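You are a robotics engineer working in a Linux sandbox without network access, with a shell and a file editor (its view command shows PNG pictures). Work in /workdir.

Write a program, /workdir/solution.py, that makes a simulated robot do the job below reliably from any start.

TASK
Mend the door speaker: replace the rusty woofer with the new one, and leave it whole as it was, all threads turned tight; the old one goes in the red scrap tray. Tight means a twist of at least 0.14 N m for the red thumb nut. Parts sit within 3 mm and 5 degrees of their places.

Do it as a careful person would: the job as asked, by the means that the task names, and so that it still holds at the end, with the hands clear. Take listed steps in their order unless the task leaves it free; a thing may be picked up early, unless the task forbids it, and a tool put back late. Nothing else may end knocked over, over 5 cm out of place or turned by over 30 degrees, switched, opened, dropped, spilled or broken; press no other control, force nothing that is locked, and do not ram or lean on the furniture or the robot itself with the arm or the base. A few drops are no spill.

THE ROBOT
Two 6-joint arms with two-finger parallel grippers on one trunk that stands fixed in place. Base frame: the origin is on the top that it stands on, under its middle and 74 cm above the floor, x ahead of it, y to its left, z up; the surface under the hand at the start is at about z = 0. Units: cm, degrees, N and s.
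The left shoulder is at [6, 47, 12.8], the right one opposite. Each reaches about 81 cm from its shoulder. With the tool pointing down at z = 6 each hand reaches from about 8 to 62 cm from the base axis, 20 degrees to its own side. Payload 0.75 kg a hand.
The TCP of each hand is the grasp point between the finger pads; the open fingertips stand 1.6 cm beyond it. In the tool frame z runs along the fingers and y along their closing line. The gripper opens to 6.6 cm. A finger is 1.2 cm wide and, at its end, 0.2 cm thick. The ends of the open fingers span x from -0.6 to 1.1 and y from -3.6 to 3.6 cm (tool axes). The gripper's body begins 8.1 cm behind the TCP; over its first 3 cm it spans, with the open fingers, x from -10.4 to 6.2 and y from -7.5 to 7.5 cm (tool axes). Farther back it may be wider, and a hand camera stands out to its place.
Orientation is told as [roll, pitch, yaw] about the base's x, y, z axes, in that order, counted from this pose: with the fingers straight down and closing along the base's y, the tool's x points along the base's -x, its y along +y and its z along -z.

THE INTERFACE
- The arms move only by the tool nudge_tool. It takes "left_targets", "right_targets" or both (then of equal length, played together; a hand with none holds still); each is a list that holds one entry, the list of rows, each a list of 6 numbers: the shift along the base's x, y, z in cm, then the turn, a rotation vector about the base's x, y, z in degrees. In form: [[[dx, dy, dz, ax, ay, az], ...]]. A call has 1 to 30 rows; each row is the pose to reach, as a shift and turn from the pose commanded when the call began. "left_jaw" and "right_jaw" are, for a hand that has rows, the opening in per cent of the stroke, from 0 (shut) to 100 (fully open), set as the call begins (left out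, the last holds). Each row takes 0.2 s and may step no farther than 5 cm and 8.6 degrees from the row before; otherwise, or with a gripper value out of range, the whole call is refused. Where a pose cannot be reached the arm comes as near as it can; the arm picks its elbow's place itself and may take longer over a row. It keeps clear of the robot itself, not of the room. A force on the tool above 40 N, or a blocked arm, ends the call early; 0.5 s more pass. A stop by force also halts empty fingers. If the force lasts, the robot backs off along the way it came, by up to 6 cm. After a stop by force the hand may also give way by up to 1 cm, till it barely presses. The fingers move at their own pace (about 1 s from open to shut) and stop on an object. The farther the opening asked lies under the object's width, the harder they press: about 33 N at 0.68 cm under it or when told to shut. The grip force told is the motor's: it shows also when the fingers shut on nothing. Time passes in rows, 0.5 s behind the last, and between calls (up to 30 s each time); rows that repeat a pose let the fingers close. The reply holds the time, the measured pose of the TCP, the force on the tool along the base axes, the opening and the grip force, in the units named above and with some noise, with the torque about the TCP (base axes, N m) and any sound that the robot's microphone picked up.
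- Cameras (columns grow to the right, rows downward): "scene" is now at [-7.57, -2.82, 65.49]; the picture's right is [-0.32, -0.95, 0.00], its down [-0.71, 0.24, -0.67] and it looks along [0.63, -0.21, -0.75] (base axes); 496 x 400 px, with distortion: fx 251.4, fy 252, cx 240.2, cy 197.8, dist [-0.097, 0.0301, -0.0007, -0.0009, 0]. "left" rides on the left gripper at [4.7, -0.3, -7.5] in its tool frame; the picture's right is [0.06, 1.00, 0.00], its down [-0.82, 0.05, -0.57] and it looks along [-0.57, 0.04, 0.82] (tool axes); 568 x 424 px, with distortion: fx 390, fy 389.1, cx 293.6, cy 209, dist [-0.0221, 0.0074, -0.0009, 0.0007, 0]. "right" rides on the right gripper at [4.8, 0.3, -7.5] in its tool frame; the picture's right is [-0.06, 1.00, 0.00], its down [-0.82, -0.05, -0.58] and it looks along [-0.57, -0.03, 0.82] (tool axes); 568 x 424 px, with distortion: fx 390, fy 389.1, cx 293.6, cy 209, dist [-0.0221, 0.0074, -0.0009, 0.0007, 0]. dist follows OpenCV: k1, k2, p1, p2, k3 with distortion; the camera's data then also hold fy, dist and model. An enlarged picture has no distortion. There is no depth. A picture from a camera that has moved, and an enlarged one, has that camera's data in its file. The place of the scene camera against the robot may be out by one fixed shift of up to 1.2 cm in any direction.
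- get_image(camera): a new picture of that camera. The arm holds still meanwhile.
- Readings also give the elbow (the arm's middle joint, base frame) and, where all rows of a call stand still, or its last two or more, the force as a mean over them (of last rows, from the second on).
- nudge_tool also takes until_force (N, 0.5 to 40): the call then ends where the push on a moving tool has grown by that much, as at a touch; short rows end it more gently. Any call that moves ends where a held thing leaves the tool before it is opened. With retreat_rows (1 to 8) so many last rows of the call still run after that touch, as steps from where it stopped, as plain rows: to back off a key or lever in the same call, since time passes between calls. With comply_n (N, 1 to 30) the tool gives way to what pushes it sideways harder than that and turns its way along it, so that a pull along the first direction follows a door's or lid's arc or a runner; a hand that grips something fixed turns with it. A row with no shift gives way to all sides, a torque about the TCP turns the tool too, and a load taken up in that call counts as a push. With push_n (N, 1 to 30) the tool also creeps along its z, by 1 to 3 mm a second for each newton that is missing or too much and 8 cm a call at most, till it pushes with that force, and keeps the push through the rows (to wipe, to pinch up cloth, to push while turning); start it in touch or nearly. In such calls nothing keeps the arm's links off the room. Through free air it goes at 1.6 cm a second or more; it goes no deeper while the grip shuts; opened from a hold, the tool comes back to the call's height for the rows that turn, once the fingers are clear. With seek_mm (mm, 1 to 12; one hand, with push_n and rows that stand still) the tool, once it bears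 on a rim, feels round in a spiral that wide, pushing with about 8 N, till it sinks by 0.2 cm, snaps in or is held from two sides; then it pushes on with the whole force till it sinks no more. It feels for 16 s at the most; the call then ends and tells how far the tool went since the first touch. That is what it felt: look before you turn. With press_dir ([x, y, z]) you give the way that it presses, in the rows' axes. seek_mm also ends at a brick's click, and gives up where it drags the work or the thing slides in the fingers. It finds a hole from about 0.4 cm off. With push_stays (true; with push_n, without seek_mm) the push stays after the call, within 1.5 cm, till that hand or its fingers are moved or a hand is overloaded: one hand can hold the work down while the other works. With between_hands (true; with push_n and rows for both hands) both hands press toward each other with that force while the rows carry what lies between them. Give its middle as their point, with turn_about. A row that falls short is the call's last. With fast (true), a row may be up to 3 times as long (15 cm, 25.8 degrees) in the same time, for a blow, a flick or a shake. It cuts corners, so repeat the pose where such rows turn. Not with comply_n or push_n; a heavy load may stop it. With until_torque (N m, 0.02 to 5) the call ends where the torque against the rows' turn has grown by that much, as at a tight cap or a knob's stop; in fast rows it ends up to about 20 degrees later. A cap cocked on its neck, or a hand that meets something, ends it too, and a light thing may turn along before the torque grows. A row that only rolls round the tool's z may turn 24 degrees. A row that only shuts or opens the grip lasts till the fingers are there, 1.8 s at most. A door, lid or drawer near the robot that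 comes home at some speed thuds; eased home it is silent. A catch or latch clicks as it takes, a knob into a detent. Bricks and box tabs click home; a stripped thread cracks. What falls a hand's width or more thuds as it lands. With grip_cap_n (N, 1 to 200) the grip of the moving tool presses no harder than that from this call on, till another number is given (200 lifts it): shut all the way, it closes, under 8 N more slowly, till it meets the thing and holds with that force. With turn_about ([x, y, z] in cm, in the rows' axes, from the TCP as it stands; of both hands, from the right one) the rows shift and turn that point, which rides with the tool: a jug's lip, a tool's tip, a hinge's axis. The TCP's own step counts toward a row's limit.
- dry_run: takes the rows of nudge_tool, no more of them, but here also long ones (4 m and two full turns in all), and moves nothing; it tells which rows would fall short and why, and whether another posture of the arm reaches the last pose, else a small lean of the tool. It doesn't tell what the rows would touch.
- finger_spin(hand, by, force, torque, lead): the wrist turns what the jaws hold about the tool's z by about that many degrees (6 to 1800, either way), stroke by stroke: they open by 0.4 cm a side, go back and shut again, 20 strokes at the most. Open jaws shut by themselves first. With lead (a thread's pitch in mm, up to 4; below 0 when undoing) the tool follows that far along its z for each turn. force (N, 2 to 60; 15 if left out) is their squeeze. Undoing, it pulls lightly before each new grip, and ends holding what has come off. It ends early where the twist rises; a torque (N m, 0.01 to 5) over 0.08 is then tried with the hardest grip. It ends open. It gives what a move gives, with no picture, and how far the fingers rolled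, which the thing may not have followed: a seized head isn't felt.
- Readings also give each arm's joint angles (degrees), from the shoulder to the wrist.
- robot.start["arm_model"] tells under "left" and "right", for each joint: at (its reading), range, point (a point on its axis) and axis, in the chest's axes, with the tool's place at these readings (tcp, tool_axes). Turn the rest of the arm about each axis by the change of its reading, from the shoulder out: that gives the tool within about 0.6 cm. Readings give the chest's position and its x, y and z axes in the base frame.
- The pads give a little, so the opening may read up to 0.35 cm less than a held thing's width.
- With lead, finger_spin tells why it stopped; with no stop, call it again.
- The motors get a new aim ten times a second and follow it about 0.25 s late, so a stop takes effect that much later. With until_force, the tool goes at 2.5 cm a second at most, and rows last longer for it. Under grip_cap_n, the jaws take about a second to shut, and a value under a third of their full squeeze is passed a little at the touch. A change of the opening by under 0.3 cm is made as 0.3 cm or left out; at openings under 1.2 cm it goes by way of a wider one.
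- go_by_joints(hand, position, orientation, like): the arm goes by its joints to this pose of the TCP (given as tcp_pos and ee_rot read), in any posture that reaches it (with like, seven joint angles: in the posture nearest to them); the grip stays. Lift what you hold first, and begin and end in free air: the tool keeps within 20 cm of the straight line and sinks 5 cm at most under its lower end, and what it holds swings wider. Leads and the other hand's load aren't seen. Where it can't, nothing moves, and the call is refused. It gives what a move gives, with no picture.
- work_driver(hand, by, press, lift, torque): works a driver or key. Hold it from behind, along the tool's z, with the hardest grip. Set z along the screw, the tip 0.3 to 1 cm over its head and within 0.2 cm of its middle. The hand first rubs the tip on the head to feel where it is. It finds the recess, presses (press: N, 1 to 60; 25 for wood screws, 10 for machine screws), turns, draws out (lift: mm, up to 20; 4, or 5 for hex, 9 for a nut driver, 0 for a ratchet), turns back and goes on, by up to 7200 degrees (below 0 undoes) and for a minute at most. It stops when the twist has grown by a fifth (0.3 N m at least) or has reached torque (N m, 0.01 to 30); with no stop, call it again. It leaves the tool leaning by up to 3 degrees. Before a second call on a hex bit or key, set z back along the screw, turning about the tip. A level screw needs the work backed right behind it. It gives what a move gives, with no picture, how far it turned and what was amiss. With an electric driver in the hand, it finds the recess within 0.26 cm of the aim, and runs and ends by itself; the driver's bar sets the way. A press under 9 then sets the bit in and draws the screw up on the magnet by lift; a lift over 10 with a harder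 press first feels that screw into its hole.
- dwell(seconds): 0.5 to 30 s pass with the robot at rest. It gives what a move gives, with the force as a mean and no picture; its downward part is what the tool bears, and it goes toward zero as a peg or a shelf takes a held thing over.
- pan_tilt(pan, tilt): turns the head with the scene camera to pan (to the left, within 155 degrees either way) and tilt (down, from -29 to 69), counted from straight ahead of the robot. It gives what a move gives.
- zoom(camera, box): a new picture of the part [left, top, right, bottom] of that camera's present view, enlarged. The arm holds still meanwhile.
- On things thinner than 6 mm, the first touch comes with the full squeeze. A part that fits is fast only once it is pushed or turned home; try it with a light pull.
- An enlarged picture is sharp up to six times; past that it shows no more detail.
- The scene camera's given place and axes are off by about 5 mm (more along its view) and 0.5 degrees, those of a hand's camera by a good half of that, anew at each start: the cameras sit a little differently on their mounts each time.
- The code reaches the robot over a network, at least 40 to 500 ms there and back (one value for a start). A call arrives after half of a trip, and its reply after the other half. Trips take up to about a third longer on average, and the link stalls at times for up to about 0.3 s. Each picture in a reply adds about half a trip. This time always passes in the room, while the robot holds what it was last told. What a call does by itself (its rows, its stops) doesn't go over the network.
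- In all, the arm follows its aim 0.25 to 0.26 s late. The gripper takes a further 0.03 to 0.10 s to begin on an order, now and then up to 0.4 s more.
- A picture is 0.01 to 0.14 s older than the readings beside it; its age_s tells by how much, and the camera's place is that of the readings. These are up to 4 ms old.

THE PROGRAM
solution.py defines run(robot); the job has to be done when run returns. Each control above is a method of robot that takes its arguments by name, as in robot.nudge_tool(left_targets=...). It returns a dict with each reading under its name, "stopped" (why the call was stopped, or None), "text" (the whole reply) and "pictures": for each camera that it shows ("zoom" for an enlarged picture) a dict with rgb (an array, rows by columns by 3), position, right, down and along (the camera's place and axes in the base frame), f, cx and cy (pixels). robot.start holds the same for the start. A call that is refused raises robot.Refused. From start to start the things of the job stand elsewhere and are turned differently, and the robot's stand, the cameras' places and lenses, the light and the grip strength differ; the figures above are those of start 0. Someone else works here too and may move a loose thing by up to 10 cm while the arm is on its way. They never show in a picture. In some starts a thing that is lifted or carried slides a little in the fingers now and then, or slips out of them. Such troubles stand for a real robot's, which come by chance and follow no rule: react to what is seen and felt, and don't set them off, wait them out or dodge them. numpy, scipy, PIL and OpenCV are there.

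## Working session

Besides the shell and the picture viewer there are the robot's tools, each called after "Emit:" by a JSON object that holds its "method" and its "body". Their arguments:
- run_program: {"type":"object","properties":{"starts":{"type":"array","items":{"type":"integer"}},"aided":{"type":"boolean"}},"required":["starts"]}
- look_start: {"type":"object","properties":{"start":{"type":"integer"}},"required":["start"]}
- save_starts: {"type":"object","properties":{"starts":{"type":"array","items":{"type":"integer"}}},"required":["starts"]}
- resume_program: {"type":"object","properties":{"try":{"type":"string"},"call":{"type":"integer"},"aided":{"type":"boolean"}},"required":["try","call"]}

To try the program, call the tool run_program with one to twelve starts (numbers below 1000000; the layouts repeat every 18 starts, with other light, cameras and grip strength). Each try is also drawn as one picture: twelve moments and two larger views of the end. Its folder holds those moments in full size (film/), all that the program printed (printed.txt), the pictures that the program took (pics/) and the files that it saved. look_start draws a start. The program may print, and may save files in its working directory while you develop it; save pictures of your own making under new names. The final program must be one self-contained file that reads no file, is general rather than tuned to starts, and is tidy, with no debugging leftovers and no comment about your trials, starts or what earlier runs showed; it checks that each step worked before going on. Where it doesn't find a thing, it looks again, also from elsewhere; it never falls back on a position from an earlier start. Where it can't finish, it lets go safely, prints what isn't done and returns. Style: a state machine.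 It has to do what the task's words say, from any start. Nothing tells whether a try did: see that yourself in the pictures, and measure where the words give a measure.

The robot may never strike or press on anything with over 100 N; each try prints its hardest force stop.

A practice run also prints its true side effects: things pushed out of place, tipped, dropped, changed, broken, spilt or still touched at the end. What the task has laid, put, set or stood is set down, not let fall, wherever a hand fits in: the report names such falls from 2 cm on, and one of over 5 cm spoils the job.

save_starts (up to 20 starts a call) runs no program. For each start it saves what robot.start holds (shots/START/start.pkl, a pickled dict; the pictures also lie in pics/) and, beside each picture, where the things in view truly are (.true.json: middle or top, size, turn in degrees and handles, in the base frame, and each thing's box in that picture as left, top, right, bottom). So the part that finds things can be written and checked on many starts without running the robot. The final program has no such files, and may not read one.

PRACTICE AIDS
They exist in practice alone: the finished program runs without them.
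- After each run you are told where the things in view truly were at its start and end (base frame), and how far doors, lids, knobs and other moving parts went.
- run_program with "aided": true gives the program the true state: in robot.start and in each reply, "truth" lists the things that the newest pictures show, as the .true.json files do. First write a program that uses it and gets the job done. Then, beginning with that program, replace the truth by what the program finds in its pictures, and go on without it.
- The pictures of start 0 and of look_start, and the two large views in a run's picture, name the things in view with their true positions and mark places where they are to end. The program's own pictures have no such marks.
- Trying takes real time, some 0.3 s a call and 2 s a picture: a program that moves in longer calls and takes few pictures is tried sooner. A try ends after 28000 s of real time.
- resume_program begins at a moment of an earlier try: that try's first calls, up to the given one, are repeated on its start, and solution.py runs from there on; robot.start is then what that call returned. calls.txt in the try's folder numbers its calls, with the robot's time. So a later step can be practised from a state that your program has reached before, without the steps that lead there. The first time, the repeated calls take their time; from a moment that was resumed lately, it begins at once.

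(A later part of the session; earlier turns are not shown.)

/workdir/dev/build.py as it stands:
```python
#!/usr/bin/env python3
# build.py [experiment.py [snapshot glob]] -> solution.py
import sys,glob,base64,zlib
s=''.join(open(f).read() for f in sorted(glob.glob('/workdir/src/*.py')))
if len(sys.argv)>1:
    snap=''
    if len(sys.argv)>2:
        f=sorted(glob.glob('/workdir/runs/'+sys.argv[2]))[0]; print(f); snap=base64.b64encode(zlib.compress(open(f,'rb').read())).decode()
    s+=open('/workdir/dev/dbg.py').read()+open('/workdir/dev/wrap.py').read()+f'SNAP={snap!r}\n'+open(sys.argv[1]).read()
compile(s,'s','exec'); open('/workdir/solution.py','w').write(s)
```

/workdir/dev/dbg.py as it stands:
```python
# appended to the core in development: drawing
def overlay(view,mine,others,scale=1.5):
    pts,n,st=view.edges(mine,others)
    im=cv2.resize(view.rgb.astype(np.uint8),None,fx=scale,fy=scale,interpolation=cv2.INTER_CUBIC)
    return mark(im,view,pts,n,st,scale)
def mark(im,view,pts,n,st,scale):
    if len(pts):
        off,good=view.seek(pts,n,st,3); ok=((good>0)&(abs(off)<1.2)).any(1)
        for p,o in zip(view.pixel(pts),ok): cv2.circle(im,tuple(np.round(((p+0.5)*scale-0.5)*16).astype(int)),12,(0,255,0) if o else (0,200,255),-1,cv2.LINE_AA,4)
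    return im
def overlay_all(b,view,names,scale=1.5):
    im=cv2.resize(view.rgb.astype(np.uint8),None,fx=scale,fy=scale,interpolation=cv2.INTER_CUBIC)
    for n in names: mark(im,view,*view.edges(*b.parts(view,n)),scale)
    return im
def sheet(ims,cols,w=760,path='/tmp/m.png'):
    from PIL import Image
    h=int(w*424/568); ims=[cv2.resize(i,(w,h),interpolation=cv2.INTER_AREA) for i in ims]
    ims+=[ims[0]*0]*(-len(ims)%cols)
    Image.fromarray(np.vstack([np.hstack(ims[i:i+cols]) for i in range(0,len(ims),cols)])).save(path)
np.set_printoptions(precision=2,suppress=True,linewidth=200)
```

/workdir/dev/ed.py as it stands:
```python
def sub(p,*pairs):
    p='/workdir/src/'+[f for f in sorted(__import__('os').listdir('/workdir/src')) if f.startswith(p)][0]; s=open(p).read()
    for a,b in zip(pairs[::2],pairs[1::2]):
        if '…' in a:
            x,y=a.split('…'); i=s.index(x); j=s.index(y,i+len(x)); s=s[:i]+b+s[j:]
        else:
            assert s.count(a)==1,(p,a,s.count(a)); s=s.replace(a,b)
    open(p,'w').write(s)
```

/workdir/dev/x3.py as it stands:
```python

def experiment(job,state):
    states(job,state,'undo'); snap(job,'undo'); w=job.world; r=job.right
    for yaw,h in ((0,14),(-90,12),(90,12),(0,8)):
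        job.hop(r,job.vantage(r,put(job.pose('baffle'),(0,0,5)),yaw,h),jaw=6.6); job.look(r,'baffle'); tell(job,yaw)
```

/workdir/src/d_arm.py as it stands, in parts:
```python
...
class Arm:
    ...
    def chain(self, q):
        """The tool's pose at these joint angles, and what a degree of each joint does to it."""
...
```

Emit:
{"method": "run_program", "body": {"starts": [0,1], "aided": true}}

```text
start 0: the program ran to its end; ended at 91 s after 54 calls; force stops 0; side effects: none; picture: runs/013_start0/film.png
truly, at the start (base frame, cm): new woofer middle [35.9, 11.7, 3.6], turned -9.0 degrees; grey splash cover middle [33.8, -14.8, 8.1], turned -90.0 degrees; scrap top [37.8, -39.1, 1.6], turned -90.0 degrees; green work shorts middle [33.2, 33.1, 3.4], its own corners (two of the hem, then the upper outer ends) [[32.2, 28.5, 0.1], [45.1, 29.4, 0.1], [45.0, 39.8, 0.5], [30.2, 42.4, 0.2]], the middle of its top edge [40.8, 35.1, 0.1], 18% lying open; red scrap tray middle [37.8, -39.1, 2.6], turned -90.0 degrees; speaker baffle middle [33.8, -14.8, 3.5], turned -90.0 degrees; green work board middle [35.8, -14.8, 0.6], turned -90.0 degrees
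truly, at the end (base frame, cm): new woofer middle [14.6, 0.3, 2.4], turned 90.0 degrees; grey splash cover middle [33.8, -14.8, 8.1], turned -90.0 degrees; scrap top [37.8, -39.1, 1.6], turned -90.0 degrees; speaker baffle middle [33.8, -14.8, 3.5], turned -90.0 degrees; green work board middle [35.8, -14.8, 0.6], turned -90.0 degrees; red scrap tray middle [37.8, -39.1, 2.6], turned -90.0 degrees; green work shorts middle [33.2, 33.1, 3.4], its own corners (two of the hem, then the upper outer ends) [[32.2, 28.5, 0.1], [45.1, 29.4, 0.1], [45.0, 39.8, 0.5], [30.2, 42.4, 0.2]], the middle of its top edge [40.8, 35.1, 0.1], 18% lying open
1]], **options)
  File "solution.py", line 440, in nudge
    return self.call('nudge_tool', **options)
           ~~~~~~~~~^^^^^^^^^^^^^^^^^^^^^^^^^
  File "solution.py", line 432, in call
    reply = getattr(self.robot, control)(**arguments)
  File "solution.py", line 989, in f
    try: r=getattr(s.r,name)(**k)
           ~~~~~~~~~~~~~~~~~^^^^^
           ~~~~~~~~~~~~^^
Refused: row 5 steps farther than a row can; nothing moved

start 1: the program ran to its end; ended at 91 s after 54 calls; force stops 0; side effects: none; picture: runs/013_start1/film.png
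truly, at the start (base frame, cm): new woofer middle [32.2, 9.3, 3.6], turned -44.0 degrees; grey splash cover middle [28.8, -14.8, 8.1], turned -90.0 degrees; scrap top [32.8, -39.1, 1.6], turned -90.0 degrees; speaker baffle middle [28.8, -14.8, 3.5], turned -90.0 degrees; green work board middle [30.8, -14.8, 0.6], turned -90.0 degrees; speaker leaflet middle [57.2, -8.3, 13.3], turned -89.0 degrees; red scrap tray middle [32.8, -39.1, 2.6], turned -90.0 degrees; green work shorts middle [28.2, 33.1, 3.4], its own corners (two of the hem, then the upper outer ends) [[27.2, 28.5, 0.1], [40.1, 29.4, 0.1], [40.0, 39.8, 0.5], [25.2, 42.4, 0.2]], the middle of its top edge [35.8, 35.1, 0.1], 18% lying open
truly, at the end (base frame, cm): new woofer middle [23.3, 5.4, 3.6], turned -89.0 degrees; grey splash cover middle [28.8, -14.8, 8.1], turned -90.0 degrees; scrap top [32.8, -39.1, 1.6], turned -90.0 degrees; speaker baffle middle [28.8, -14.8, 3.5], turned -90.0 degrees; green work board middle [30.8, -14.8, 0.6], turned -90.0 degrees; red scrap tray middle [32.8, -39.1, 2.6], turned -90.0 degrees; green work shorts middle [28.2, 33.1, 3.4], its own corners (two of the hem, then the upper outer ends) [[27.2, 28.5, 0.1], [40.1, 29.4, 0.1], [40.0, 39.8, 0.5], [25.2, 42.4, 0.2]], the middle of its top edge [35.8, 35.1, 0.1], 18% lying open; speaker leaflet middle [57.2, -8.3, 13.3], turned -89.0 degrees
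1]], **options)
  File "solution.py", line 440, in nudge
    return self.call('nudge_tool', **options)
           ~~~~~~~~~^^^^^^^^^^^^^^^^^^^^^^^^^
  File "solution.py", line 432, in call
    reply = getattr(self.robot, control)(**arguments)
  File "solution.py", line 989, in f
    try: r=getattr(s.r,name)(**k)
           ~~~~~~~~~~~~~~~~~^^^^^
           ~~~~~~~~~~~~^^
Refused: row 8 steps farther than a row can; nothing moved
```

```bash
cd /workdir && sed -n '/=== calibrate/,$p' runs/013_start0/out.txt | cut -c1-250 | grep -v '^  File\|^    [a-z~ ]' ; grep -n "miss" runs/013_start0/out.txt | cut -c1-200
```

```text
=== calibrate call 9 t 5.4 offsets [0. 0. 0. 0. 0. 0.] [0. 0. 0. 0. 0. 0.]
 10 t16.0 nudge_ r {'rows': 2, 'to': [0.0, 0.0, 0.0, 0.0, 0.0, 0.0], 'right_jaw': 54.54545454545455} p [26.76, -42.11, 28.92] [0.5, -0.3, 0.0] F [3.2, 0.6, 0.2] Tz -0.02 w 3.6 0.0 
   see 11 right right hand: ok 157/168 d[ 0.1   0.06  0.34 -0.02  0.14 -0.21] -> right joints [0. 0. 0. 0. 0. 0.]
 12 t17.7 nudge_ r {'rows': 2, 'to': [0.0, 0.0, 0.0, 0.0, 0.0, 0.0], 'right_jaw': 99.99999999999999} p [26.75, -42.12, 28.92] [0.5, -0.4, 0.0] F [3.9, 0.1, 0.2] Tz 0.04 w 6.6 0.1 
   see 13 right right hand: ok 151/168 d[ 0.   -0.    0.01 -0.01  0.01 -0.05] -> right joints [0. 0. 0. 0. 0. 0.]
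 14 t22.3 nudge_ r {'rows': 19, 'to': [-6.22, 27.18, -0.51, -1.57, 1.29, -0.02]} p [20.35, -15.19, 28.63] [-1.4, 0.1, 0.2] F [-3.9, -9.0, -6.9] Tz 0.03 w 6.6 0.1 
   see 15 right baffle: ok 451/462 d[-0.15 -0.02 -0.06  0.68 -0.24  0.18] ->  [ 34.15 -15.21   1.2    0.    -0.02 -90.03]
   see 15 right board: ok 88/130 d[-0.   -0.03  0.01 -0.03  0.01 -0.02] ->  [ 36.14 -15.18   0.    -0.01  -0.01  90.01]
   see 15 right new woofer: NO 0/0 d[0. 0. 0. 0. 0. 0.] ->  [ 36.29  11.3    1.2    0.01   0.   170.7 ]
 16 t28.2 nudge_ r {'rows': 20, 'to': [7.77, -9.39, -3.16, -0.87, -3.63, 66.16]} p [28.2, -24.2, 24.77] [-2.8, -1.1, 66.4] F [4.5, 5.8, 2.3] Tz 0.0 w 6.6 0.0 
   see 17 right baffle: ok 427/479 d[ 0.27 -0.22  0.07  0.05 -0.18  0.06] ->  [ 33.87 -15.18   1.2    0.    -0.02 -90.4 ]
   see 17 right board: ok 96/97 d[-0.01 -0.03  0.04 -0.11 -0.05 -0.08] ->  [ 35.86 -15.17   0.    -0.01  -0.01  89.6 ]
   see 17 right new woofer: ok 207/232 d[ 0.07  0.01  0.01 -0.01  0.05  0.06] ->  [ 36.17  11.31   1.2    0.     0.   170.31]
 18 t35.4 nudge_ r {'rows': 30, 'to': [-0.15, 19.83, -3.31, 6.83, 1.14, -119.37]} p [27.92, -4.69, 21.91] [1.6, -2.9, -53.2] F [-6.6, -13.5, -6.6] Tz 0.03 w 6.6 0.0 
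 19 t36.4 nudge_ r {'rows': 2, 'to': [-0.0, 0.06, -0.01, 0.02, -0.0, -0.37]} p [27.92, -4.65, 21.91] [1.7, -2.9, -53.6] F [0.0, -0.4, 2.7] Tz -0.05 w 6.6 0.0 
   see 20 right baffle: ok 402/451 d[ 0.12  0.27 -0.07 -0.06 -0.02 -0.  ] ->  [ 33.69 -15.15   1.2   -0.    -0.02 -90.7 ]
   see 20 right board: ok 39/55 d[ 0.   -0.01 -0.02  0.03 -0.01 -0.03] ->  [ 35.7  -15.16   0.    -0.01  -0.01  89.32]
   see 20 right new woofer: NO 0/0 d[0. 0. 0. 0. 0. 0.] ->  [ 36.12  11.32   1.2    0.     0.   170.09]
 21 t42.5 nudge_ r {'rows': 26, 'to': [-0.26, -37.31, 6.81, -4.19, 0.74, 60.02]} p [28.04, -41.63, 28.84] [-1.7, -2.3, 6.3] F [6.6, 3.1, 3.9] Tz 0.0 w 6.6 0.2 
 22 t43.9 nudge_ l {'rows': 2, 'to': [0.0, 0.0, 0.0, 0.0, 0.0, 0.0], 'left_jaw': 54.54545454545455} p [26.86, 42.04, 29.72] [0.0, -1.1, -0.1] F [2.5, -0.8, 0.5] Tz 0.03 w 3.6 0.1 
   see 23 left left hand: ok 163/168 d[-0.16  0.04 -0.31 -0.17 -0.16  0.26] -> left joints [0. 0. 0. 0. 0. 0.]
 24 t45.6 nudge_ l {'rows': 2, 'to': [0.0, 0.0, 0.0, 0.0, 0.0, 0.0], 'left_jaw': 99.99999999999999} p [26.85, 42.04, 29.72] [0.0, -1.1, -0.1] F [1.9, -1.8, 0.4] Tz 0.04 w 6.6 0.1 
   see 25 left left hand: ok 145/168 d[-0.    0.   -0.    0.03 -0.    0.08] -> left joints [0. 0. 0. 0. 0. 0.]
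 26 t51.0 nudge_ l {'rows': 23, 'to': [3.0, -35.03, -1.38, 1.51, 2.27, -75.32]} p [29.75, 7.1, 27.92] [-0.6, 1.3, -74.7] F [-10.8, 16.7, -12.5] Tz 0.04 w 6.6 0.1 
   see 27 left baffle: ok 558/567 d[ 0.09 -0.06 -0.05  0.22 -0.13  0.17] ->  [ 33.57 -15.06   1.2   -0.    -0.03 -90.56]
   see 27 left board: ok 183/184 d[ 0.01 -0.01 -0.01 -0.02 -0.01  0.02] ->  [ 35.6  -15.06   0.    -0.01  -0.01  89.46]
   see 27 left new woofer: ok 143/147 d[ 0.03  0.    0.01 -0.03  0.01  0.06] ->  [ 35.95  11.42   1.2    0.    -0.   170.25]
 28 t56.1 nudge_ l {'rows': 15, 'to': [-5.48, -8.28, -5.59, -0.35, -3.81, 48.79]} p [24.28, -1.2, 22.22] [2.8, -1.5, -26.7] F [-7.0, 21.6, -11.5] Tz -0.06 w 6.6 0.1 
   see 29 left baffle: ok 411/418 d[ 0.13  0.04  0.02  0.2  -0.13 -0.03] ->  [ 33.56 -15.05   1.2   -0.    -0.03 -90.51]
   see 29 left board: ok 40/42 d[ 0.   -0.01 -0.01  0.01  0.01 -0.  ] ->  [ 35.58 -15.05   0.    -0.01  -0.01  89.51]
   see 29 left new woofer: ok 97/103 d[ 0.04  0.05 -0.01  0.04 -0.01  0.03] ->  [ 35.89  11.43   1.2    0.01   0.   170.32]
=== fetch call 29 t 56.1 offsets [-2.05 -0.26 -0.25  2.81  2.78  4.64] [-0.79  0.12 -0.51  2.18  0.71 -3.89]
 30 t61.3 nudge_ l {'rows': 21, 'to': [11.66, 12.67, -10.91, 1.64, 1.14, -70.65], 'left_jaw': 99.99999999999999} p [35.91, 11.42, 10.36] [0.5, 1.1, -97.0] F [7.8, -9.5, 1.4] Tz 0.04 w 6.6 0.1 
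   see 31 left new woofer: ok 260/273 d[ 0.   -0.09  0.07  0.03  0.01 -0.02] ->  [ 35.85  11.45   1.2    0.01   0.   170.36]
   see 31 left board: ok 14/14 d[-0.  0.  0.  0.  0. -0.] ->  [ 35.56 -15.03   0.    -0.01  -0.01  89.57]
 32 t63.2 nudge_ l {'rows': 5, 'to': [-0.02, 0.21, -4.13, 1.72, 0.08, -0.33]} p [35.93, 11.75, 7.91] [1.4, 1.2, -97.3] F [2.6, -2.2, 4.5] Tz -0.02 w 6.6 0.1 
   see 33 left new woofer: ok 196/201 d[ 0.   -0.    0.    0.04  0.   -0.02] ->  [ 35.85  11.45   1.21   0.01   0.01 170.35]
   see 33 left board: NO 0/4 d[0. 0. 0. 0. 0. 0.] 0/4 d[0. 0. 0. 0. 0. 0.] ->  [ 35.56 -15.03   0.    -0.01  -0.01  89.56]
 34 t65.1 nudge_ l {'rows': 5, 'to': [-0.14, -0.03, -2.39, 0.16, -0.24, -0.12]} p [35.82, 11.73, 5.4] [1.5, 1.7, -97.6] F [1.7, -1.9, 5.0] Tz 0.01 w 6.6 0.1 
 35 t66.1 nudge_ l {'rows': 2, 'to': [0.21, -0.22, 0.15, -0.69, -0.21, -0.04]} p [35.9, 11.62, 5.39] [1.8, 1.5, -97.5] F [-1.1, 2.6, 3.6] Tz 0.03 w 6.6 0.1 
 36 t67.1 nudge_ l {'rows': 2, 'to': [0.0, -0.02, 0.11, -0.13, 0.31, 0.06]} p [35.87, 11.52, 5.34] [1.6, 1.1, -97.6] F [-0.6, 0.2, 1.3] Tz -0.03 w 6.6 0.1 
 37 t68.1 nudge_ l {'rows': 2, 'to': [0.1, 0.07, 0.15, 0.24, -0.07, 0.26]} p [35.85, 11.68, 5.36] [1.4, 1.6, -97.3] F [-7.6, 9.3, -1.6] Tz 0.01 w 6.6 0.1 
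 38 t69.1 nudge_ l {'rows': 2, 'to': [0.04, -0.1, 0.13, -0.22, 0.1, -0.11]} p [35.87, 11.69, 5.41] [1.2, 1.4, -97.4] F [-5.6, 6.6, -0.5] Tz -0.02 w 6.6 0.0 
 39 t70.1 nudge_ l {'rows': 2, 'to': [0.1, -0.2, 0.0, -0.36, -0.56, 0.0]} p [35.99, 11.55, 5.42] [1.6, 1.1, -97.3] F [-3.7, 5.5, 0.8] Tz -0.01 w 6.6 0.0 
 40 t71.8 nudge_ l {'rows': 2, 'to': [0.0, 0.0, 0.0, 0.0, 0.0, 0.0], 'left_jaw': 0.0} p [35.97, 11.5, 5.55] [1.7, 1.2, -97.3] F [-3.4, 4.9, 4.3] Tz 0.03 w 5.46 32.8 
 41 t73.2 nudge_ l {'rows': 4, 'to': [0.17, -0.18, 3.33, -1.57, -1.33, 0.1]} p [35.92, 11.54, 6.36] [1.3, 1.6, -97.2] F [-1.3, 0.1, -10.7] Tz -0.04 w 5.45 32.2 
   see 42 left new woofer: ok 110/123 d[-0.07  0.06  0.06  0.39  0.3   0.11] 110/123 d[-0.07  0.07  0.06  0.43  0.33  0.12] -> left hand [-0.01  0.02  4.38 -0.53 -0.15 90.04]
 43 t74.8 nudge_ l {'rows': 2, 'to': [-0.0, 0.01, 0.56, 0.0, -0.01, 0.03]} p [35.97, 11.5, 6.86] [1.3, 1.6, -97.3] F [-1.6, 0.3, -10.5] Tz -0.06 w 5.45 32.3 
 44 t81.5 nudge_ l {'rows': 30, 'to': [-21.57, -11.28, -1.96, -2.88, -0.31, 99.67]} p [14.9, 0.09, 7.09] [4.1, -3.0, 2.4] F [-1.4, 16.1, -5.2] Tz -0.04 w 5.45 32.8 
 45 t82.7 nudge_ l {'rows': 3, 'to': [-0.28, -0.09, -1.51, -4.48, 1.19, -0.33]} p [14.37, -0.14, 4.45] [0.8, -1.5, 2.5] F [1.9, -14.4, -2.0] Tz -0.02 w 5.45 32.4 
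   see 46 left new woofer: ok 113/124 d[-0.01  0.    0.    0.01  0.02 -0.04] -> left hand [-0.01  0.02  4.38 -0.55 -0.15 90.07]
   see 46 left board: ok 18/18 d[ 0.    0.06 -0.06  0.04  0.    0.01] ->  [ 35.55 -15.01   0.    -0.01  -0.01  89.57]
 47 t83.9 nudge_ l {'rows': 2, 'to': [0.24, 0.11, 0.12, -1.16, -0.04, -0.29]} p [14.48, -0.04, 4.38] [-0.2, -1.4, 1.9] F [1.1, -15.7, -2.2] Tz -0.02 w 5.45 32.6 
 48 t85.1 nudge_ l {'rows': 3, 'to': [0.09, 0.42, -2.34, 2.26, 0.16, 0.27]} p [14.51, -0.03, 4.34] [-0.4, -1.4, 2.0] F [0.3, -12.3, 16.7] Tz 0.0 w 5.45 32.5 
 49 t86.3 nudge_ l {'rows': 2, 'to': [0.0, 0.0, 0.0, 0.0, 0.0, 0.0], 'left_jaw': 90.15151515151516} p [14.65, -0.01, 4.02] [-0.5, -1.5, 2.2] F [0.2, -8.1, 7.8] Tz 0.0 w 6.0 1.5 
 50 t87.5 nudge_ l {'rows': 2, 'to': [0.0, 0.0, 0.0, 0.0, 0.0, 0.0], 'left_jaw': 99.99999999999999} p [14.65, 0.02, 3.97] [-0.4, -1.5, 2.2] F [-0.3, 1.0, 1.9] Tz 0.01 w 6.6 0.1 
 51 t89.5 nudge_ l {'rows': 7, 'to': [0.12, -0.46, 6.69, -2.66, -0.56, 0.27]} p [14.77, 0.16, 8.46] [-0.4, -1.6, 2.4] F [0.3, -1.5, -6.2] Tz -0.04 w 6.6 0.1 
   see 52 left new woofer: ok 252/267 d[-0.04  0.01  0.02  0.17  0.06  0.04] ->  [ 14.41  -0.01   0.     0.01  -0.   -90.22]
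=== uncover call 52 t 89.5 offsets [-2.   -0.27 -0.25  2.82  2.78  4.64] [-0.75  0.11 -0.48  2.2   0.72 -3.79]
 53 t91.0 nudge_ l {'rows': 3, 'to': [0.03, 0.02, 2.26, -0.31, -0.2, 0.11], 'left_jaw': 99.99999999999999} p [14.92, 0.13, 10.73] [-0.7, -1.9, 2.4] F [-0.4, 1.7, -7.2] Tz 0.0 w 6.6 0.1 
REFUSED nudge_tool row 5 steps farther than a row can; nothing moved
Traceback (most recent call last):
Refused: row 5 steps farther than a row can; nothing moved

=== end call 53 t 91.0 offsets [-2.   -0.27 -0.25  2.82  2.78  4.64] [-0.75  0.11 -0.48  2.2   0.72 -3.79]
real 96.69016146659851 cpu 13.946295647
3:       miss [ 0.01  0.15  0.41  0.3  -0.3   0.  ] dq [ 13.54 -21.92   4.34  -0.09  16.98  13.65] e [-0.06 -0.02 -0.79 -0.37  0.58 -0.14]
5:       miss [-0.17 -0.05  0.15  0.5  -0.3  -0.2 ] dq [-22.58 -15.13  27.29   0.06 -12.57 -22.45] e [-0.42 -0.52  0.09  0.43  0.03 -0.12]
19:       miss [ 0.04  0.11 -0.57 -1.4   0.1   0.2 ] dq [ 52.85  25.58 -24.93  -0.41  -0.24  52.77] e [ 0.3   0.91  0.03 -0.49  0.37 -0.01]
24:       miss [-0.14 -0.08 -0.14  0.05  0.52  0.3 ] dq [-18.55  -8.84  17.19  -2.33 -11.85 -84.44] e [-0.18 -0.1   0.35  0.44  0.05 -0.47]
30:       miss [ 0.07 -0.04 -1.06 -2.14  0.46  0.14] dq [ 16.56  32.21 -38.9   -0.57   6.44 136.31] e [ 0.13  1.45 -0.28 -0.54  0.95 -0.15]
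35:       miss [ 0.02  0.2   0.25  0.6   0.45 -0.11] dq [ -48.31  -50.15   46.62    0.38    1.42 -108.33] e [-0.13  0.41 -0.82  0.71  0.69  0.09]
41:       miss [ 0.15 -0.27 -1.27  1.1   0.92  0.31] dq [ 45.76  52.92 -62.64   0.2   10.84 -29.11] e [-0.08  0.94  1.08  0.25 -0.6   0.32]
46:       miss [ 0.09 -0.28 -0.87  1.39 -0.69 -0.51] dq [10.9   9.87 -7.42 -2.46 -4.19 58.63] e [ 0.45  1.66 -1.23 -1.2   0.62 -0.48]
52:       miss [-0.04 -0.06 -0.08 -0.01  1.18  0.15] dq [-19.64 -15.23  48.49   0.95 -34.34 -88.56] e [-0.31  0.58 -0.78  0.95  0.93 -0.43]
56:       miss [-0.03  0.18 -0.25  0.01  0.28 -0.01] dq [ 0.29  0.54  3.52 -1.12 -5.07  0.43] e [-0.21 -0.02  0.53  0.22 -0.34 -0.28]
60:       miss [-0.12  0.17 -0.36  0.55  0.07 -0.17] dq [ 0.28  1.54  1.79 -0.36 -3.76  0.43] e [ 0.11  0.2   0.43 -0.32 -0.16  0.07]
62:       miss [-0.02  0.04 -0.11  0.25 -0.22 -0.04] dq [-0.1  -0.   -0.22  0.29 -0.19 -0.07] e [ 0.13  0.03  0.19 -0.36 -0.17  0.23]
64:       miss [-0.06 -0.05 -0.16 -0.14  0.03 -0.15] dq [-0.13  0.   -0.24  0.36  0.19 -0.22] e [ 0.05  0.06  0.24  0.11 -0.38 -0.13]
66:       miss [-0.08  0.12 -0.13  0.36  0.09  0.16] dq [-0.06  0.   -0.31 -0.06  0.47  0.1 ] e [ 0.05  0.05  0.19 -0.18  0.1   0.27]
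68:       miss [-0.06  0.12 -0.08  0.08  0.25  0.03] dq [-0.05 -0.   -0.28  0.15  0.05 -0.24] e [-0.1  -0.03  0.21  0.16  0.03 -0.13]
70:       miss [ 0.06 -0.02  0.01 -0.14 -0.05  0.14] dq [ 0.08  0.   -0.   -0.12 -0.36  0.09] e [-0.06  0.02 -0.04  0.05 -0.1   0.06]
73:       miss [-0.06  0.04 -0.69  0.43  0.37  0.03] dq [ 0.   -1.05 -1.32  0.    2.38 -0.  ] e [ 0.02  0.71  0.23  0.01 -0.37  0.06]
76:       miss [ 0.05 -0.05 -0.01 -0.06 -0.24 -0.06] dq [-0.   -0.39 -0.5   0.01  0.89 -0.01] e [ 0.05  0.01  0.01 -0.16 -0.22  0.06]
78:       miss [ 0.28  0.07  0.22  4.47 -1.18  0.25] dq [ 29.53   1.96  -3.3    0.6    0.62 128.94] e [ 0.45  2.7  -4.86 -1.88  6.43  1.01]
80:       miss [-0.24 -0.17 -1.13  1.12  0.15  0.27] dq [-0.45 -1.83  6.02  1.9  -8.46 -1.02] e [ 0.34  1.78 -0.73 -0.04  0.09  0.62]
84:       miss [-0.12 -0.05 -0.15  0.13  0.13 -0.35] dq [-0.38 -0.95  1.38  0.16 -1.48 -0.69] e [ 0.1   0.25 -0.12  0.12  0.02 -0.3 ]
86:       miss [-0.08 -0.04  0.31 -0.07  0.12 -0.23] dq [-0.1   0.13  0.51 -0.12 -0.78  0.29] e [ 0.05 -0.23 -0.25  0.14  0.42 -0.24]
90:       miss [ 0.08  0.16  0.   -0.01 -0.01 -0.05] dq [-0.   -3.01 -4.04 -0.03  7.05  0.08] e [-0.13 -0.27  0.45 -0.01 -0.19 -0.17]
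94:       miss [ 0.16 -0.05  0.34 -0.26 -0.17 -0.11] dq [ 0.02 -1.01 -2.24 -0.05  3.26  0.06] e [-0.12 -0.21 -0.32 -0.13  0.23 -0.22]
```

```bash
cd /workdir && python3 - <<'E'
import sys; sys.path.insert(0,'dev')
from ed import sub
sub('d',"""        way = self.chain(goal)[0][:3, 3] - start
        n = int(np.ceil(max(7.5 * norm(way) / speed, np.abs(change).max() / 4.5, 1)))""","""        way = self.chain(goal)[0][:3, 3] - start
        swing = max(norm(self.chain(q)[1][3:] @ change) for q in (self.q, goal))
        n = int(np.ceil(max(7.5 * norm(way) / speed, swing / 4.2, np.abs(change).max() / 5, 1)))""")
E
python3 dev/build.py dev/x3.py
```

```text
(no output)
```

Emit:
{"method": "run_program", "body": {"starts": [0,1,7], "aided": true}}

```text
start 0: the program ran to its end; ended at 173 s after 92 calls; force stops 0; side effects: none; picture: runs/014_start0/film.png
truly, at the start (base frame, cm): new woofer middle [35.9, 11.7, 3.6], turned -9.0 degrees; grey splash cover middle [33.8, -14.8, 8.1], turned -90.0 degrees; scrap top [37.8, -39.1, 1.6], turned -90.0 degrees; green work shorts middle [33.2, 33.1, 3.4], its own corners (two of the hem, then the upper outer ends) [[32.2, 28.5, 0.1], [45.1, 29.4, 0.1], [45.0, 39.8, 0.5], [30.2, 42.4, 0.2]], the middle of its top edge [40.8, 35.1, 0.1], 18% lying open; red scrap tray middle [37.8, -39.1, 2.6], turned -90.0 degrees; speaker baffle middle [33.8, -14.8, 3.5], turned -90.0 degrees; green work board middle [35.8, -14.8, 0.6], turned -90.0 degrees
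truly, at the end (base frame, cm): new woofer middle [14.5, 0.4, 2.4], turned 91.0 degrees; red thumb nut middle [33.7, -8.3, 5.8], turned -91.0 degrees; red thumb nut middle [33.5, -21.9, 5.8], turned -91.0 degrees; grey splash cover middle [12.5, -23.6, 3.8], turned -90.0 degrees; rusty woofer middle [33.6, -15.1, 6.7], turned -91.0 degrees; scrap top [37.8, -39.1, 1.6], turned -90.0 degrees; speaker baffle middle [33.6, -15.1, 3.5], turned -91.0 degrees; green work board middle [35.8, -14.8, 0.6], turned -90.0 degrees; red scrap tray middle [37.8, -39.1, 2.6], turned -90.0 degrees; green work shorts middle [33.2, 33.1, 3.4], its own corners (two of the hem, then the upper outer ends) [[32.2, 28.5, 0.1], [45.1, 29.4, 0.1], [45.0, 39.8, 0.5], [30.2, 42.4, 0.2]], the middle of its top edge [40.8, 35.1, 0.1], 18% lying open; speaker leaflet middle [63.2, -11.2, 13.3], turned -90.0 degrees

start 1: the program ran to its end; ended at 178 s after 92 calls; force stops 0; side effects: none; picture: runs/014_start1/film.png
truly, at the start (base frame, cm): new woofer middle [32.2, 9.3, 3.6], turned -44.0 degrees; grey splash cover middle [28.8, -14.8, 8.1], turned -90.0 degrees; scrap top [32.8, -39.1, 1.6], turned -90.0 degrees; speaker baffle middle [28.8, -14.8, 3.5], turned -90.0 degrees; green work board middle [30.8, -14.8, 0.6], turned -90.0 degrees; speaker leaflet middle [57.2, -8.3, 13.3], turned -89.0 degrees; red scrap tray middle [32.8, -39.1, 2.6], turned -90.0 degrees; green work shorts middle [28.2, 33.1, 3.4], its own corners (two of the hem, then the upper outer ends) [[27.2, 28.5, 0.1], [40.1, 29.4, 0.1], [40.0, 39.8, 0.5], [25.2, 42.4, 0.2]], the middle of its top edge [35.8, 35.1, 0.1], 18% lying open
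truly, at the end (base frame, cm): new woofer middle [30.2, 5.0, 3.6], turned -94.0 degrees; red thumb nut middle [28.9, -8.4, 5.8], turned -91.0 degrees; red thumb nut middle [28.7, -22.0, 5.8], turned -91.0 degrees; grey splash cover middle [8.5, -22.8, 3.8], turned -90.0 degrees; rusty woofer middle [28.8, -15.2, 6.7], turned -91.0 degrees; scrap top [32.8, -39.1, 1.6], turned -90.0 degrees; speaker baffle middle [28.8, -15.2, 3.5], turned -91.0 degrees; green work board middle [30.8, -14.8, 0.6], turned -90.0 degrees; red scrap tray middle [32.8, -39.1, 2.6], turned -90.0 degrees; green work shorts middle [28.2, 33.1, 3.4], its own corners (two of the hem, then the upper outer ends) [[27.2, 28.5, 0.1], [40.1, 29.4, 0.1], [40.0, 39.8, 0.5], [25.2, 42.4, 0.2]], the middle of its top edge [35.8, 35.1, 0.1], 18% lying open; speaker leaflet middle [57.2, -8.3, 13.3], turned -89.0 degrees

start 7: the program ran to its end; ended at 207 s after 102 calls; force stops 0; side effects: none; picture: runs/014_start7/film.png
truly, at the start (base frame, cm): new woofer middle [36.5, 17.8, 3.6], turned 114.0 degrees; grey splash cover middle [33.8, -9.8, 8.1], turned -90.0 degrees; scrap top [37.8, -34.1, 1.6], turned -90.0 degrees; speaker baffle middle [33.8, -9.8, 3.5], turned -90.0 degrees; green work board middle [35.8, -9.8, 0.6], turned -90.0 degrees; red scrap tray middle [37.8, -34.1, 2.6], turned -90.0 degrees; speaker leaflet middle [61.9, -7.2, 13.3], turned -91.0 degrees; green work shorts middle [33.2, 38.1, 3.4], its own corners (two of the hem, then the upper outer ends) [[32.2, 33.5, 0.1], [45.1, 34.4, 0.1], [45.0, 44.9, 0.5], [30.2, 47.4, 0.2]], the middle of its top edge [40.8, 40.1, 0.1], 18% lying open
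truly, at the end (base frame, cm): new woofer middle [15.0, 2.3, 2.4], turned 89.0 degrees; red thumb nut middle [33.7, -3.3, 5.8], turned -91.0 degrees; red thumb nut middle [33.5, -16.9, 5.8], turned -91.0 degrees; grey splash cover middle [13.4, -18.2, 3.8], turned -90.0 degrees; rusty woofer middle [33.6, -10.1, 6.7], turned -91.0 degrees; scrap top [37.8, -34.1, 1.6], turned -90.0 degrees; speaker baffle middle [33.6, -10.1, 3.5], turned -91.0 degrees; green work board middle [35.8, -9.8, 0.6], turned -90.0 degrees; green work shorts middle [33.2, 38.1, 3.4], its own corners (two of the hem, then the upper outer ends) [[32.2, 33.5, 0.1], [45.1, 34.4, 0.1], [45.0, 44.9, 0.5], [30.2, 47.4, 0.2]], the middle of its top edge [40.8, 40.1, 0.1], 18% lying open; red scrap tray middle [37.8, -34.1, 2.6], turned -90.0 degrees; speaker leaflet middle [61.9, -7.2, 13.3], turned -91.0 degrees
```

```bash
cd /workdir && sed -n '/=== uncover/,$p' runs/014_start1/out.txt | cut -c1-220 | grep -v 'miss'
```

```text
=== uncover call 49 t 87.6 offsets [ 0.13 -0.04  0.29 -1.56 -0.9   1.97] [-0.29 -0.15  0.06  2.32 -2.84  0.38]
 50 t89.1 nudge_ l {'rows': 2, 'to': [0.05, -0.1, 1.86, -0.2, -0.12, 0.15], 'left_jaw': 99.99999999999999} p [24.31, 5.8, 12.16] [2.9, -0.3, -1.1] F [0.9, -0.1, -5.8] Tz -0.01 w 6.61 0.0 
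 51 t94.6 nudge_ l {'rows': 24, 'to': [4.61, -2.08, 5.25, -23.66, 20.46, 87.15], 'left_jaw': 99.99999999999999} p [28.86, 3.29, 17.45] [-1.3, 24.3, 87.8] F [4.2, -7.9, -0.7] Tz -0.05 w 6.61 0.0 
 52 t96.8 nudge_ l {'rows': 8, 'to': [-0.03, -4.97, -10.74, -0.81, 2.04, -1.32]} p [28.98, -0.84, 7.93] [0.1, 26.1, 87.7] F [-5.4, 10.4, 0.0] Tz -0.07 w 6.61 0.1 
   see 53 left baffle: ok 171/173 d[ 0.    0.02  0.05  0.02 -0.11  0.04] ->  [ 29.2  -15.27   1.2   -0.02  -0.01 -90.38]
 54 t99.4 nudge_ l {'rows': 8, 'to': [-0.16, -1.85, -1.51, -0.96, -0.45, -0.5], 'left_jaw': 0.0} p [28.74, -2.74, 6.33] [-0.3, 27.3, 86.8] F [-4.9, 10.2, 1.9] Tz -0.09 w 0.0 25.9 
 55 t100.4 nudge_ l {'rows': 2, 'to': [-0.05, 0.12, -0.45, 0.04, -0.36, 0.47]} p [28.9, -3.02, 6.43] [-1.0, 28.0, 86.8] F [1.3, -1.4, 3.3] Tz -0.1 w 0.0 26.2 
 56 t101.4 nudge_ l {'rows': 2, 'to': [-0.18, 0.24, -0.27, 0.66, 0.25, 0.0]} p [28.69, -2.8, 6.03] [-0.8, 27.5, 86.9] F [1.9, -0.7, 4.0] Tz -0.04 w 0.0 25.8 
 57 t107.7 nudge_ r {'rows': 28, 'to': [2.58, 27.37, -12.96, -3.44, 2.9, -91.13], 'right_jaw': 60.6060606060606} p [28.89, -14.22, 16.38] [-2.5, -1.4, -88.8] F [-6.3, -10.5, -3.4] Tz 0.02 w 3.99 0.1 
   see 58 right baffle: ok 94/111 d[-0.05 -0.04 -0.03 -0.06 -0.    0.01] 95/111 d[-0.06 -0.03 -0.02 -0.05 -0.02  0.07] ->  [ 29.21 -15.27   1.2   -0.02  -0.01 -90.36]
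 59 t109.5 nudge_ r {'rows': 4, 'to': [-0.23, -0.04, -0.98, 2.1, -1.12, 0.18]} p [28.78, -13.99, 14.71] [-1.9, -0.1, -88.4] F [7.3, 10.2, 2.2] Tz -0.01 w 3.99 0.0 
   see 60 right baffle: ok 90/106 d[-0.03 -0.03 -0.   -0.03 -0.02  0.  ] 90/106 d[-0.03 -0.03  0.   -0.02 -0.01  0.04] ->  [ 29.22 -15.26   1.2   -0.02  -0.01 -90.35]
 61 t111.5 nudge_ r {'rows': 5, 'to': [0.03, -0.1, -3.8, -1.54, 1.14, -0.61]} p [28.66, -14.09, 12.08] [-2.0, -0.2, -88.9] F [2.5, 2.8, 5.1] Tz 0.08 w 3.99 0.1 
 62 t112.5 nudge_ r {'rows': 2, 'to': [0.09, 0.02, 1.46, 1.85, -1.25, 0.16]} p [28.73, -14.08, 12.2] [-1.8, 0.1, -88.9] F [6.5, 7.6, -0.1] Tz 0.01 w 3.99 0.1 
 63 t114.0 nudge_ l {'rows': 4, 'to': [0.09, -0.73, -0.56, 0.47, 0.34, -0.22]} p [28.65, -3.16, 5.15] [-0.4, 26.6, 87.0] F [-5.9, 11.5, 0.0] Tz 0.07 w 0.0 25.6 
 64 t117.2 nudge_ l {'rows': 13, 'to': [0.0, 0.0, 0.0, 0.0, 0.0, 0.0], 'push_n': 20, 'push_stays': True, 'press_dir': [0, 0, -1]} p [28.7, -3.31, 5.2] [-0.7, 27.4, 86.7] F [-6.4, 19.8, 23.3] Tz -0.18 w 0.0 25.6 
 65 t118.7 nudge_ r {'rows': 2, 'to': [0.0, 0.0, 0.0, 0.0, 0.0, 0.0], 'right_jaw': 0.0} p [28.8, -14.15, 12.27] [-1.7, 0.2, -89.0] F [1.8, 0.8, 0.0] Tz 0.02 w 1.33 32.9 
 66 t120.1 nudge_ r {'rows': 4, 'to': [0.0, 0.0, 1.2, 0.0, 0.0, 0.0]} p [28.76, -14.33, 12.9] [-2.2, -0.4, -89.3] F [0.2, -1.8, -7.9] Tz -0.04 w 1.33 33.0 
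     > heard: pop
 67 t121.5 nudge_ r {'rows': 4, 'to': [0.0, 0.0, 1.2, 0.0, 0.0, 0.0]} p [28.67, -14.32, 13.89] [-2.3, -0.5, -89.2] F [0.1, -0.6, -8.8] Tz -0.01 w 1.33 33.3 
 68 t124.4 nudge_ l {'rows': 11, 'to': [0.26, 5.11, 10.39, -0.86, -0.66, 0.58]} p [28.74, 1.26, 11.64] [-0.1, 26.4, 87.5] F [5.6, -10.5, -1.4] Tz 0.1 w 0.0 25.9 
   see 69 right cover: ok 44/47 d[ 0.05  0.03  0.02 -0.19  0.24 -0.51] -> right hand [-0.98 -0.03  7.85  0.16  0.39  0.5 ]
   see 71 scene baffle: ok 154/321 d[ 0.06 -0.01  0.01  0.    0.02 -0.07] 235/294 d[ 0.47  0.   -0.02  0.02  0.   -0.74] ->  [ 29.23 -15.72   1.2   -0.02  -0.01 -91.09]
 72 t131.9 nudge_ l {'rows': 30, 'to': [-2.92, 41.77, 16.54, 22.94, -18.45, -86.56]} p [26.06, 43.06, 29.62] [2.6, 3.1, -0.2] F [0.9, -1.7, -6.6] Tz 0.04 w 0.0 25.4 
=== park cover call 72 t 131.9 offsets [ 0.09 -0.06  0.3  -1.57 -0.92  1.9 ] [-0.3  -0.15  0.07  2.31 -2.8   0.42]
 73 t133.8 nudge_ r {'rows': 6, 'to': [-0.02, 0.0, 5.3, 0.91, -0.57, 0.25]} p [28.85, -13.96, 19.37] [-1.7, 0.4, -88.9] F [-2.1, -1.0, -7.9] Tz -0.03 w 1.33 32.9 
 74 t137.6 nudge_ r {'rows': 16, 'to': [-14.27, -5.78, -1.12, -1.02, 0.11, -0.28]} p [14.7, -19.62, 19.46] [-0.8, 0.3, -89.3] F [3.3, 9.2, 3.1] Tz 0.02 w 1.33 33.2 
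 75 t140.7 nudge_ r {'rows': 12, 'to': [-6.2, -2.48, -9.57, -2.77, 0.83, -0.35]} p [8.47, -22.26, 10.63] [-0.8, -1.2, -89.5] F [0.7, 0.3, 1.8] Tz 0.03 w 1.33 33.3 
 76 t141.9 nudge_ r {'rows': 3, 'to': [0.07, 0.08, -1.46, 0.14, 0.59, -0.03]} p [8.44, -22.2, 9.23] [-1.5, -1.3, -89.4] F [-1.0, 0.9, 3.4] Tz -0.01 w 1.33 33.6 
   see 77 right cover: ok 39/48 d[ 0.01  0.    0.   -0.05 -0.02  0.04] 38/47 d[ 0.01 -0.   -0.   -0.13 -0.06  0.14] -> right hand [-0.98 -0.03  7.85  0.2   0.37  0.46]
   see 77 right board: NO 0/0 d[0. 0. 0. 0. 0. 0.] 0/0 d[0. 0. 0. 0. 0. 0.] ->  [ 31.2  -15.3   -0.    -0.01   0.01  89.66]
 78 t143.7 nudge_ r {'rows': 4, 'to': [0.24, 0.02, -1.01, 0.18, -0.34, -0.07]} p [8.48, -22.1, 8.16] [-1.4, -1.0, -89.5] F [-1.4, 2.2, 2.9] Tz -0.08 w 1.33 33.5 
 79 t144.9 nudge_ r {'rows': 3, 'to': [0.08, -0.02, -0.5, -0.02, -0.15, -0.32]} p [8.51, -22.12, 8.0] [-1.2, -0.7, -89.6] F [0.0, 2.3, 20.2] Tz 0.08 w 1.33 33.3 
 80 t147.0 nudge_ r {'rows': 2, 'to': [0.0, 0.0, 0.0, 0.0, 0.0, 0.0], 'right_jaw': 27.727272727272727} p [8.51, -22.12, 8.01] [-1.2, -0.6, -89.6] F [0.8, 0.1, -1.5] Tz -0.02 w 1.85 0.1 
 81 t148.2 nudge_ r {'rows': 2, 'to': [0.0, 0.0, 0.0, 0.0, 0.0, 0.0], 'right_jaw': 60.6060606060606} p [8.52, -22.12, 8.02] [-1.2, -0.6, -89.6] F [-0.1, -1.9, -0.6] Tz -0.02 w 4.03 0.0 
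 82 t150.2 nudge_ r {'rows': 7, 'to': [-0.01, 0.28, 5.8, 2.61, -0.19, 0.44]} p [8.79, -22.2, 12.51] [-1.0, 0.1, -89.5] F [0.6, -0.2, -7.0] Tz 0.02 w 4.03 0.0 
   see 83 right cover: ok 90/114 d[ 0.04 -0.01  0.   -0.07 -0.    0.59] 91/114 d[ 0.04 -0.01  0.   -0.07 -0.    0.61] ->  [  8.94 -23.08  -0.    -0.     0.   -90.5 ]
=== undo call 83 t 150.2 offsets [ 0.1  -0.05  0.29 -1.59 -0.92  1.92] [-0.3  -0.15  0.07  2.31 -2.8   0.41]
 84 t155.9 nudge_ r {'rows': 23, 'to': [11.96, 6.63, 6.87, 1.3, 1.0, 91.27], 'right_jaw': 99.99999999999999} p [20.52, -15.42, 19.87] [-1.2, 3.6, 1.7] F [-5.6, -8.5, -5.3] Tz -0.03 w 6.61 0.1 
   see 85 right baffle: ok 823/890 d[-0.1  -0.    0.   -0.06  0.02  0.08] ->  [ 29.24 -15.66   1.2   -0.02  -0.01 -91.07]
TRUTH 0 [('new woofer', [30.2, 5.0, 3.6], -94.0, 0), ('ed thumb nut', [28.7, -22.0, 5.8], -91.0, 0), ('splash cover', [8.5, -22.8, 3.8], -90.0, 0), ('rusty woofer', [28.8, -15.2, 6.7], -91.0, 0), ('eaker baffle', [28.8, 
 86 t161.5 nudge_ r {'rows': 23, 'to': [8.48, 6.99, -2.58, -4.04, -2.17, -89.99], 'right_jaw': 99.99999999999999} p [28.79, -8.52, 17.18] [-2.6, -1.4, -87.8] F [-7.9, -11.0, -4.0] Tz 0.0 w 6.61 0.1 
   see 87 right baffle: ok 725/849 d[-0.06 -0.06  0.05 -0.1   0.05  0.01] 724/849 d[-0.06 -0.06  0.05 -0.09  0.04  0.01] ->  [ 29.25 -15.62   1.2   -0.02  -0.   -91.04]
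TRUTH -90 [('new woofer', [30.2, 5.0, 3.6], -94.0, 0), ('ed thumb nut', [28.7, -22.0, 5.8], -91.0, 0), ('splash cover', [8.5, -22.8, 3.8], -90.0, 0), ('rusty woofer', [28.8, -15.2, 6.7], -91.0, 0), ('eaker baffle', [28.8
 88 t168.8 nudge_ r {'rows': 30, 'to': [-0.16, -10.95, 1.18, 5.08, -0.77, 140.36], 'right_jaw': 99.99999999999999} p [29.11, -19.11, 17.83] [2.1, 2.1, 52.2] F [7.7, 8.3, 3.5] Tz 0.0 w 6.61 0.1 
 89 t172.2 nudge_ r {'rows': 14, 'to': [-0.01, -3.02, 0.22, 1.07, -1.16, 39.25], 'right_jaw': 99.99999999999999} p [29.06, -22.16, 18.16] [2.4, 0.1, 91.3] F [7.2, 8.3, 4.3] Tz 0.0 w 6.61 0.0 
   see 90 right baffle: ok 738/864 d[-0.   -0.06 -0.03 -0.08 -0.06  0.04] 739/864 d[-0.   -0.06 -0.03 -0.06 -0.07  0.04] ->  [ 29.25 -15.61   1.2   -0.02   0.   -91.04]
TRUTH 90 [('new woofer', [30.2, 5.0, 3.6], -94.0, 0), ('ed thumb nut', [28.7, -22.0, 5.8], -91.0, 0), ('splash cover', [8.5, -22.8, 3.8], -90.0, 0), ('rusty woofer', [28.8, -15.2, 6.7], -91.0, 0), ('eaker baffle', [28.8,
 91 t178.0 nudge_ r {'rows': 23, 'to': [-4.69, 6.97, -5.06, -3.84, 0.63, -90.0], 'right_jaw': 99.99999999999999} p [24.1, -15.68, 13.57] [-1.6, 2.2, 1.6] F [-4.5, -9.1, -1.3] Tz 0.03 w 6.61 0.1 
   see 92 right baffle: ok 472/526 d[-0.06 -0.02 -0.   -0.01  0.    0.07] 472/526 d[-0.06 -0.02 -0.   -0.   -0.    0.09] ->  [ 29.24 -15.6    1.2   -0.02   0.   -91.04]
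TRUTH 0 [('new woofer', [30.2, 5.0, 3.6], -94.0, 0), ('ed thumb nut', [28.7, -22.0, 5.8], -91.0, 0), ('splash cover', [8.5, -22.8, 3.8], -90.0, 0), ('rusty woofer', [28.8, -15.2, 6.7], -91.0, 0), ('eaker baffle', [28.8, 
=== end call 92 t 178.0 offsets [ 0.09 -0.02  0.27 -1.6  -0.95  1.92] [-0.34 -0.16  0.09  2.31 -2.8   0.38]
real 180.72920179367065 cpu 17.386352702
```

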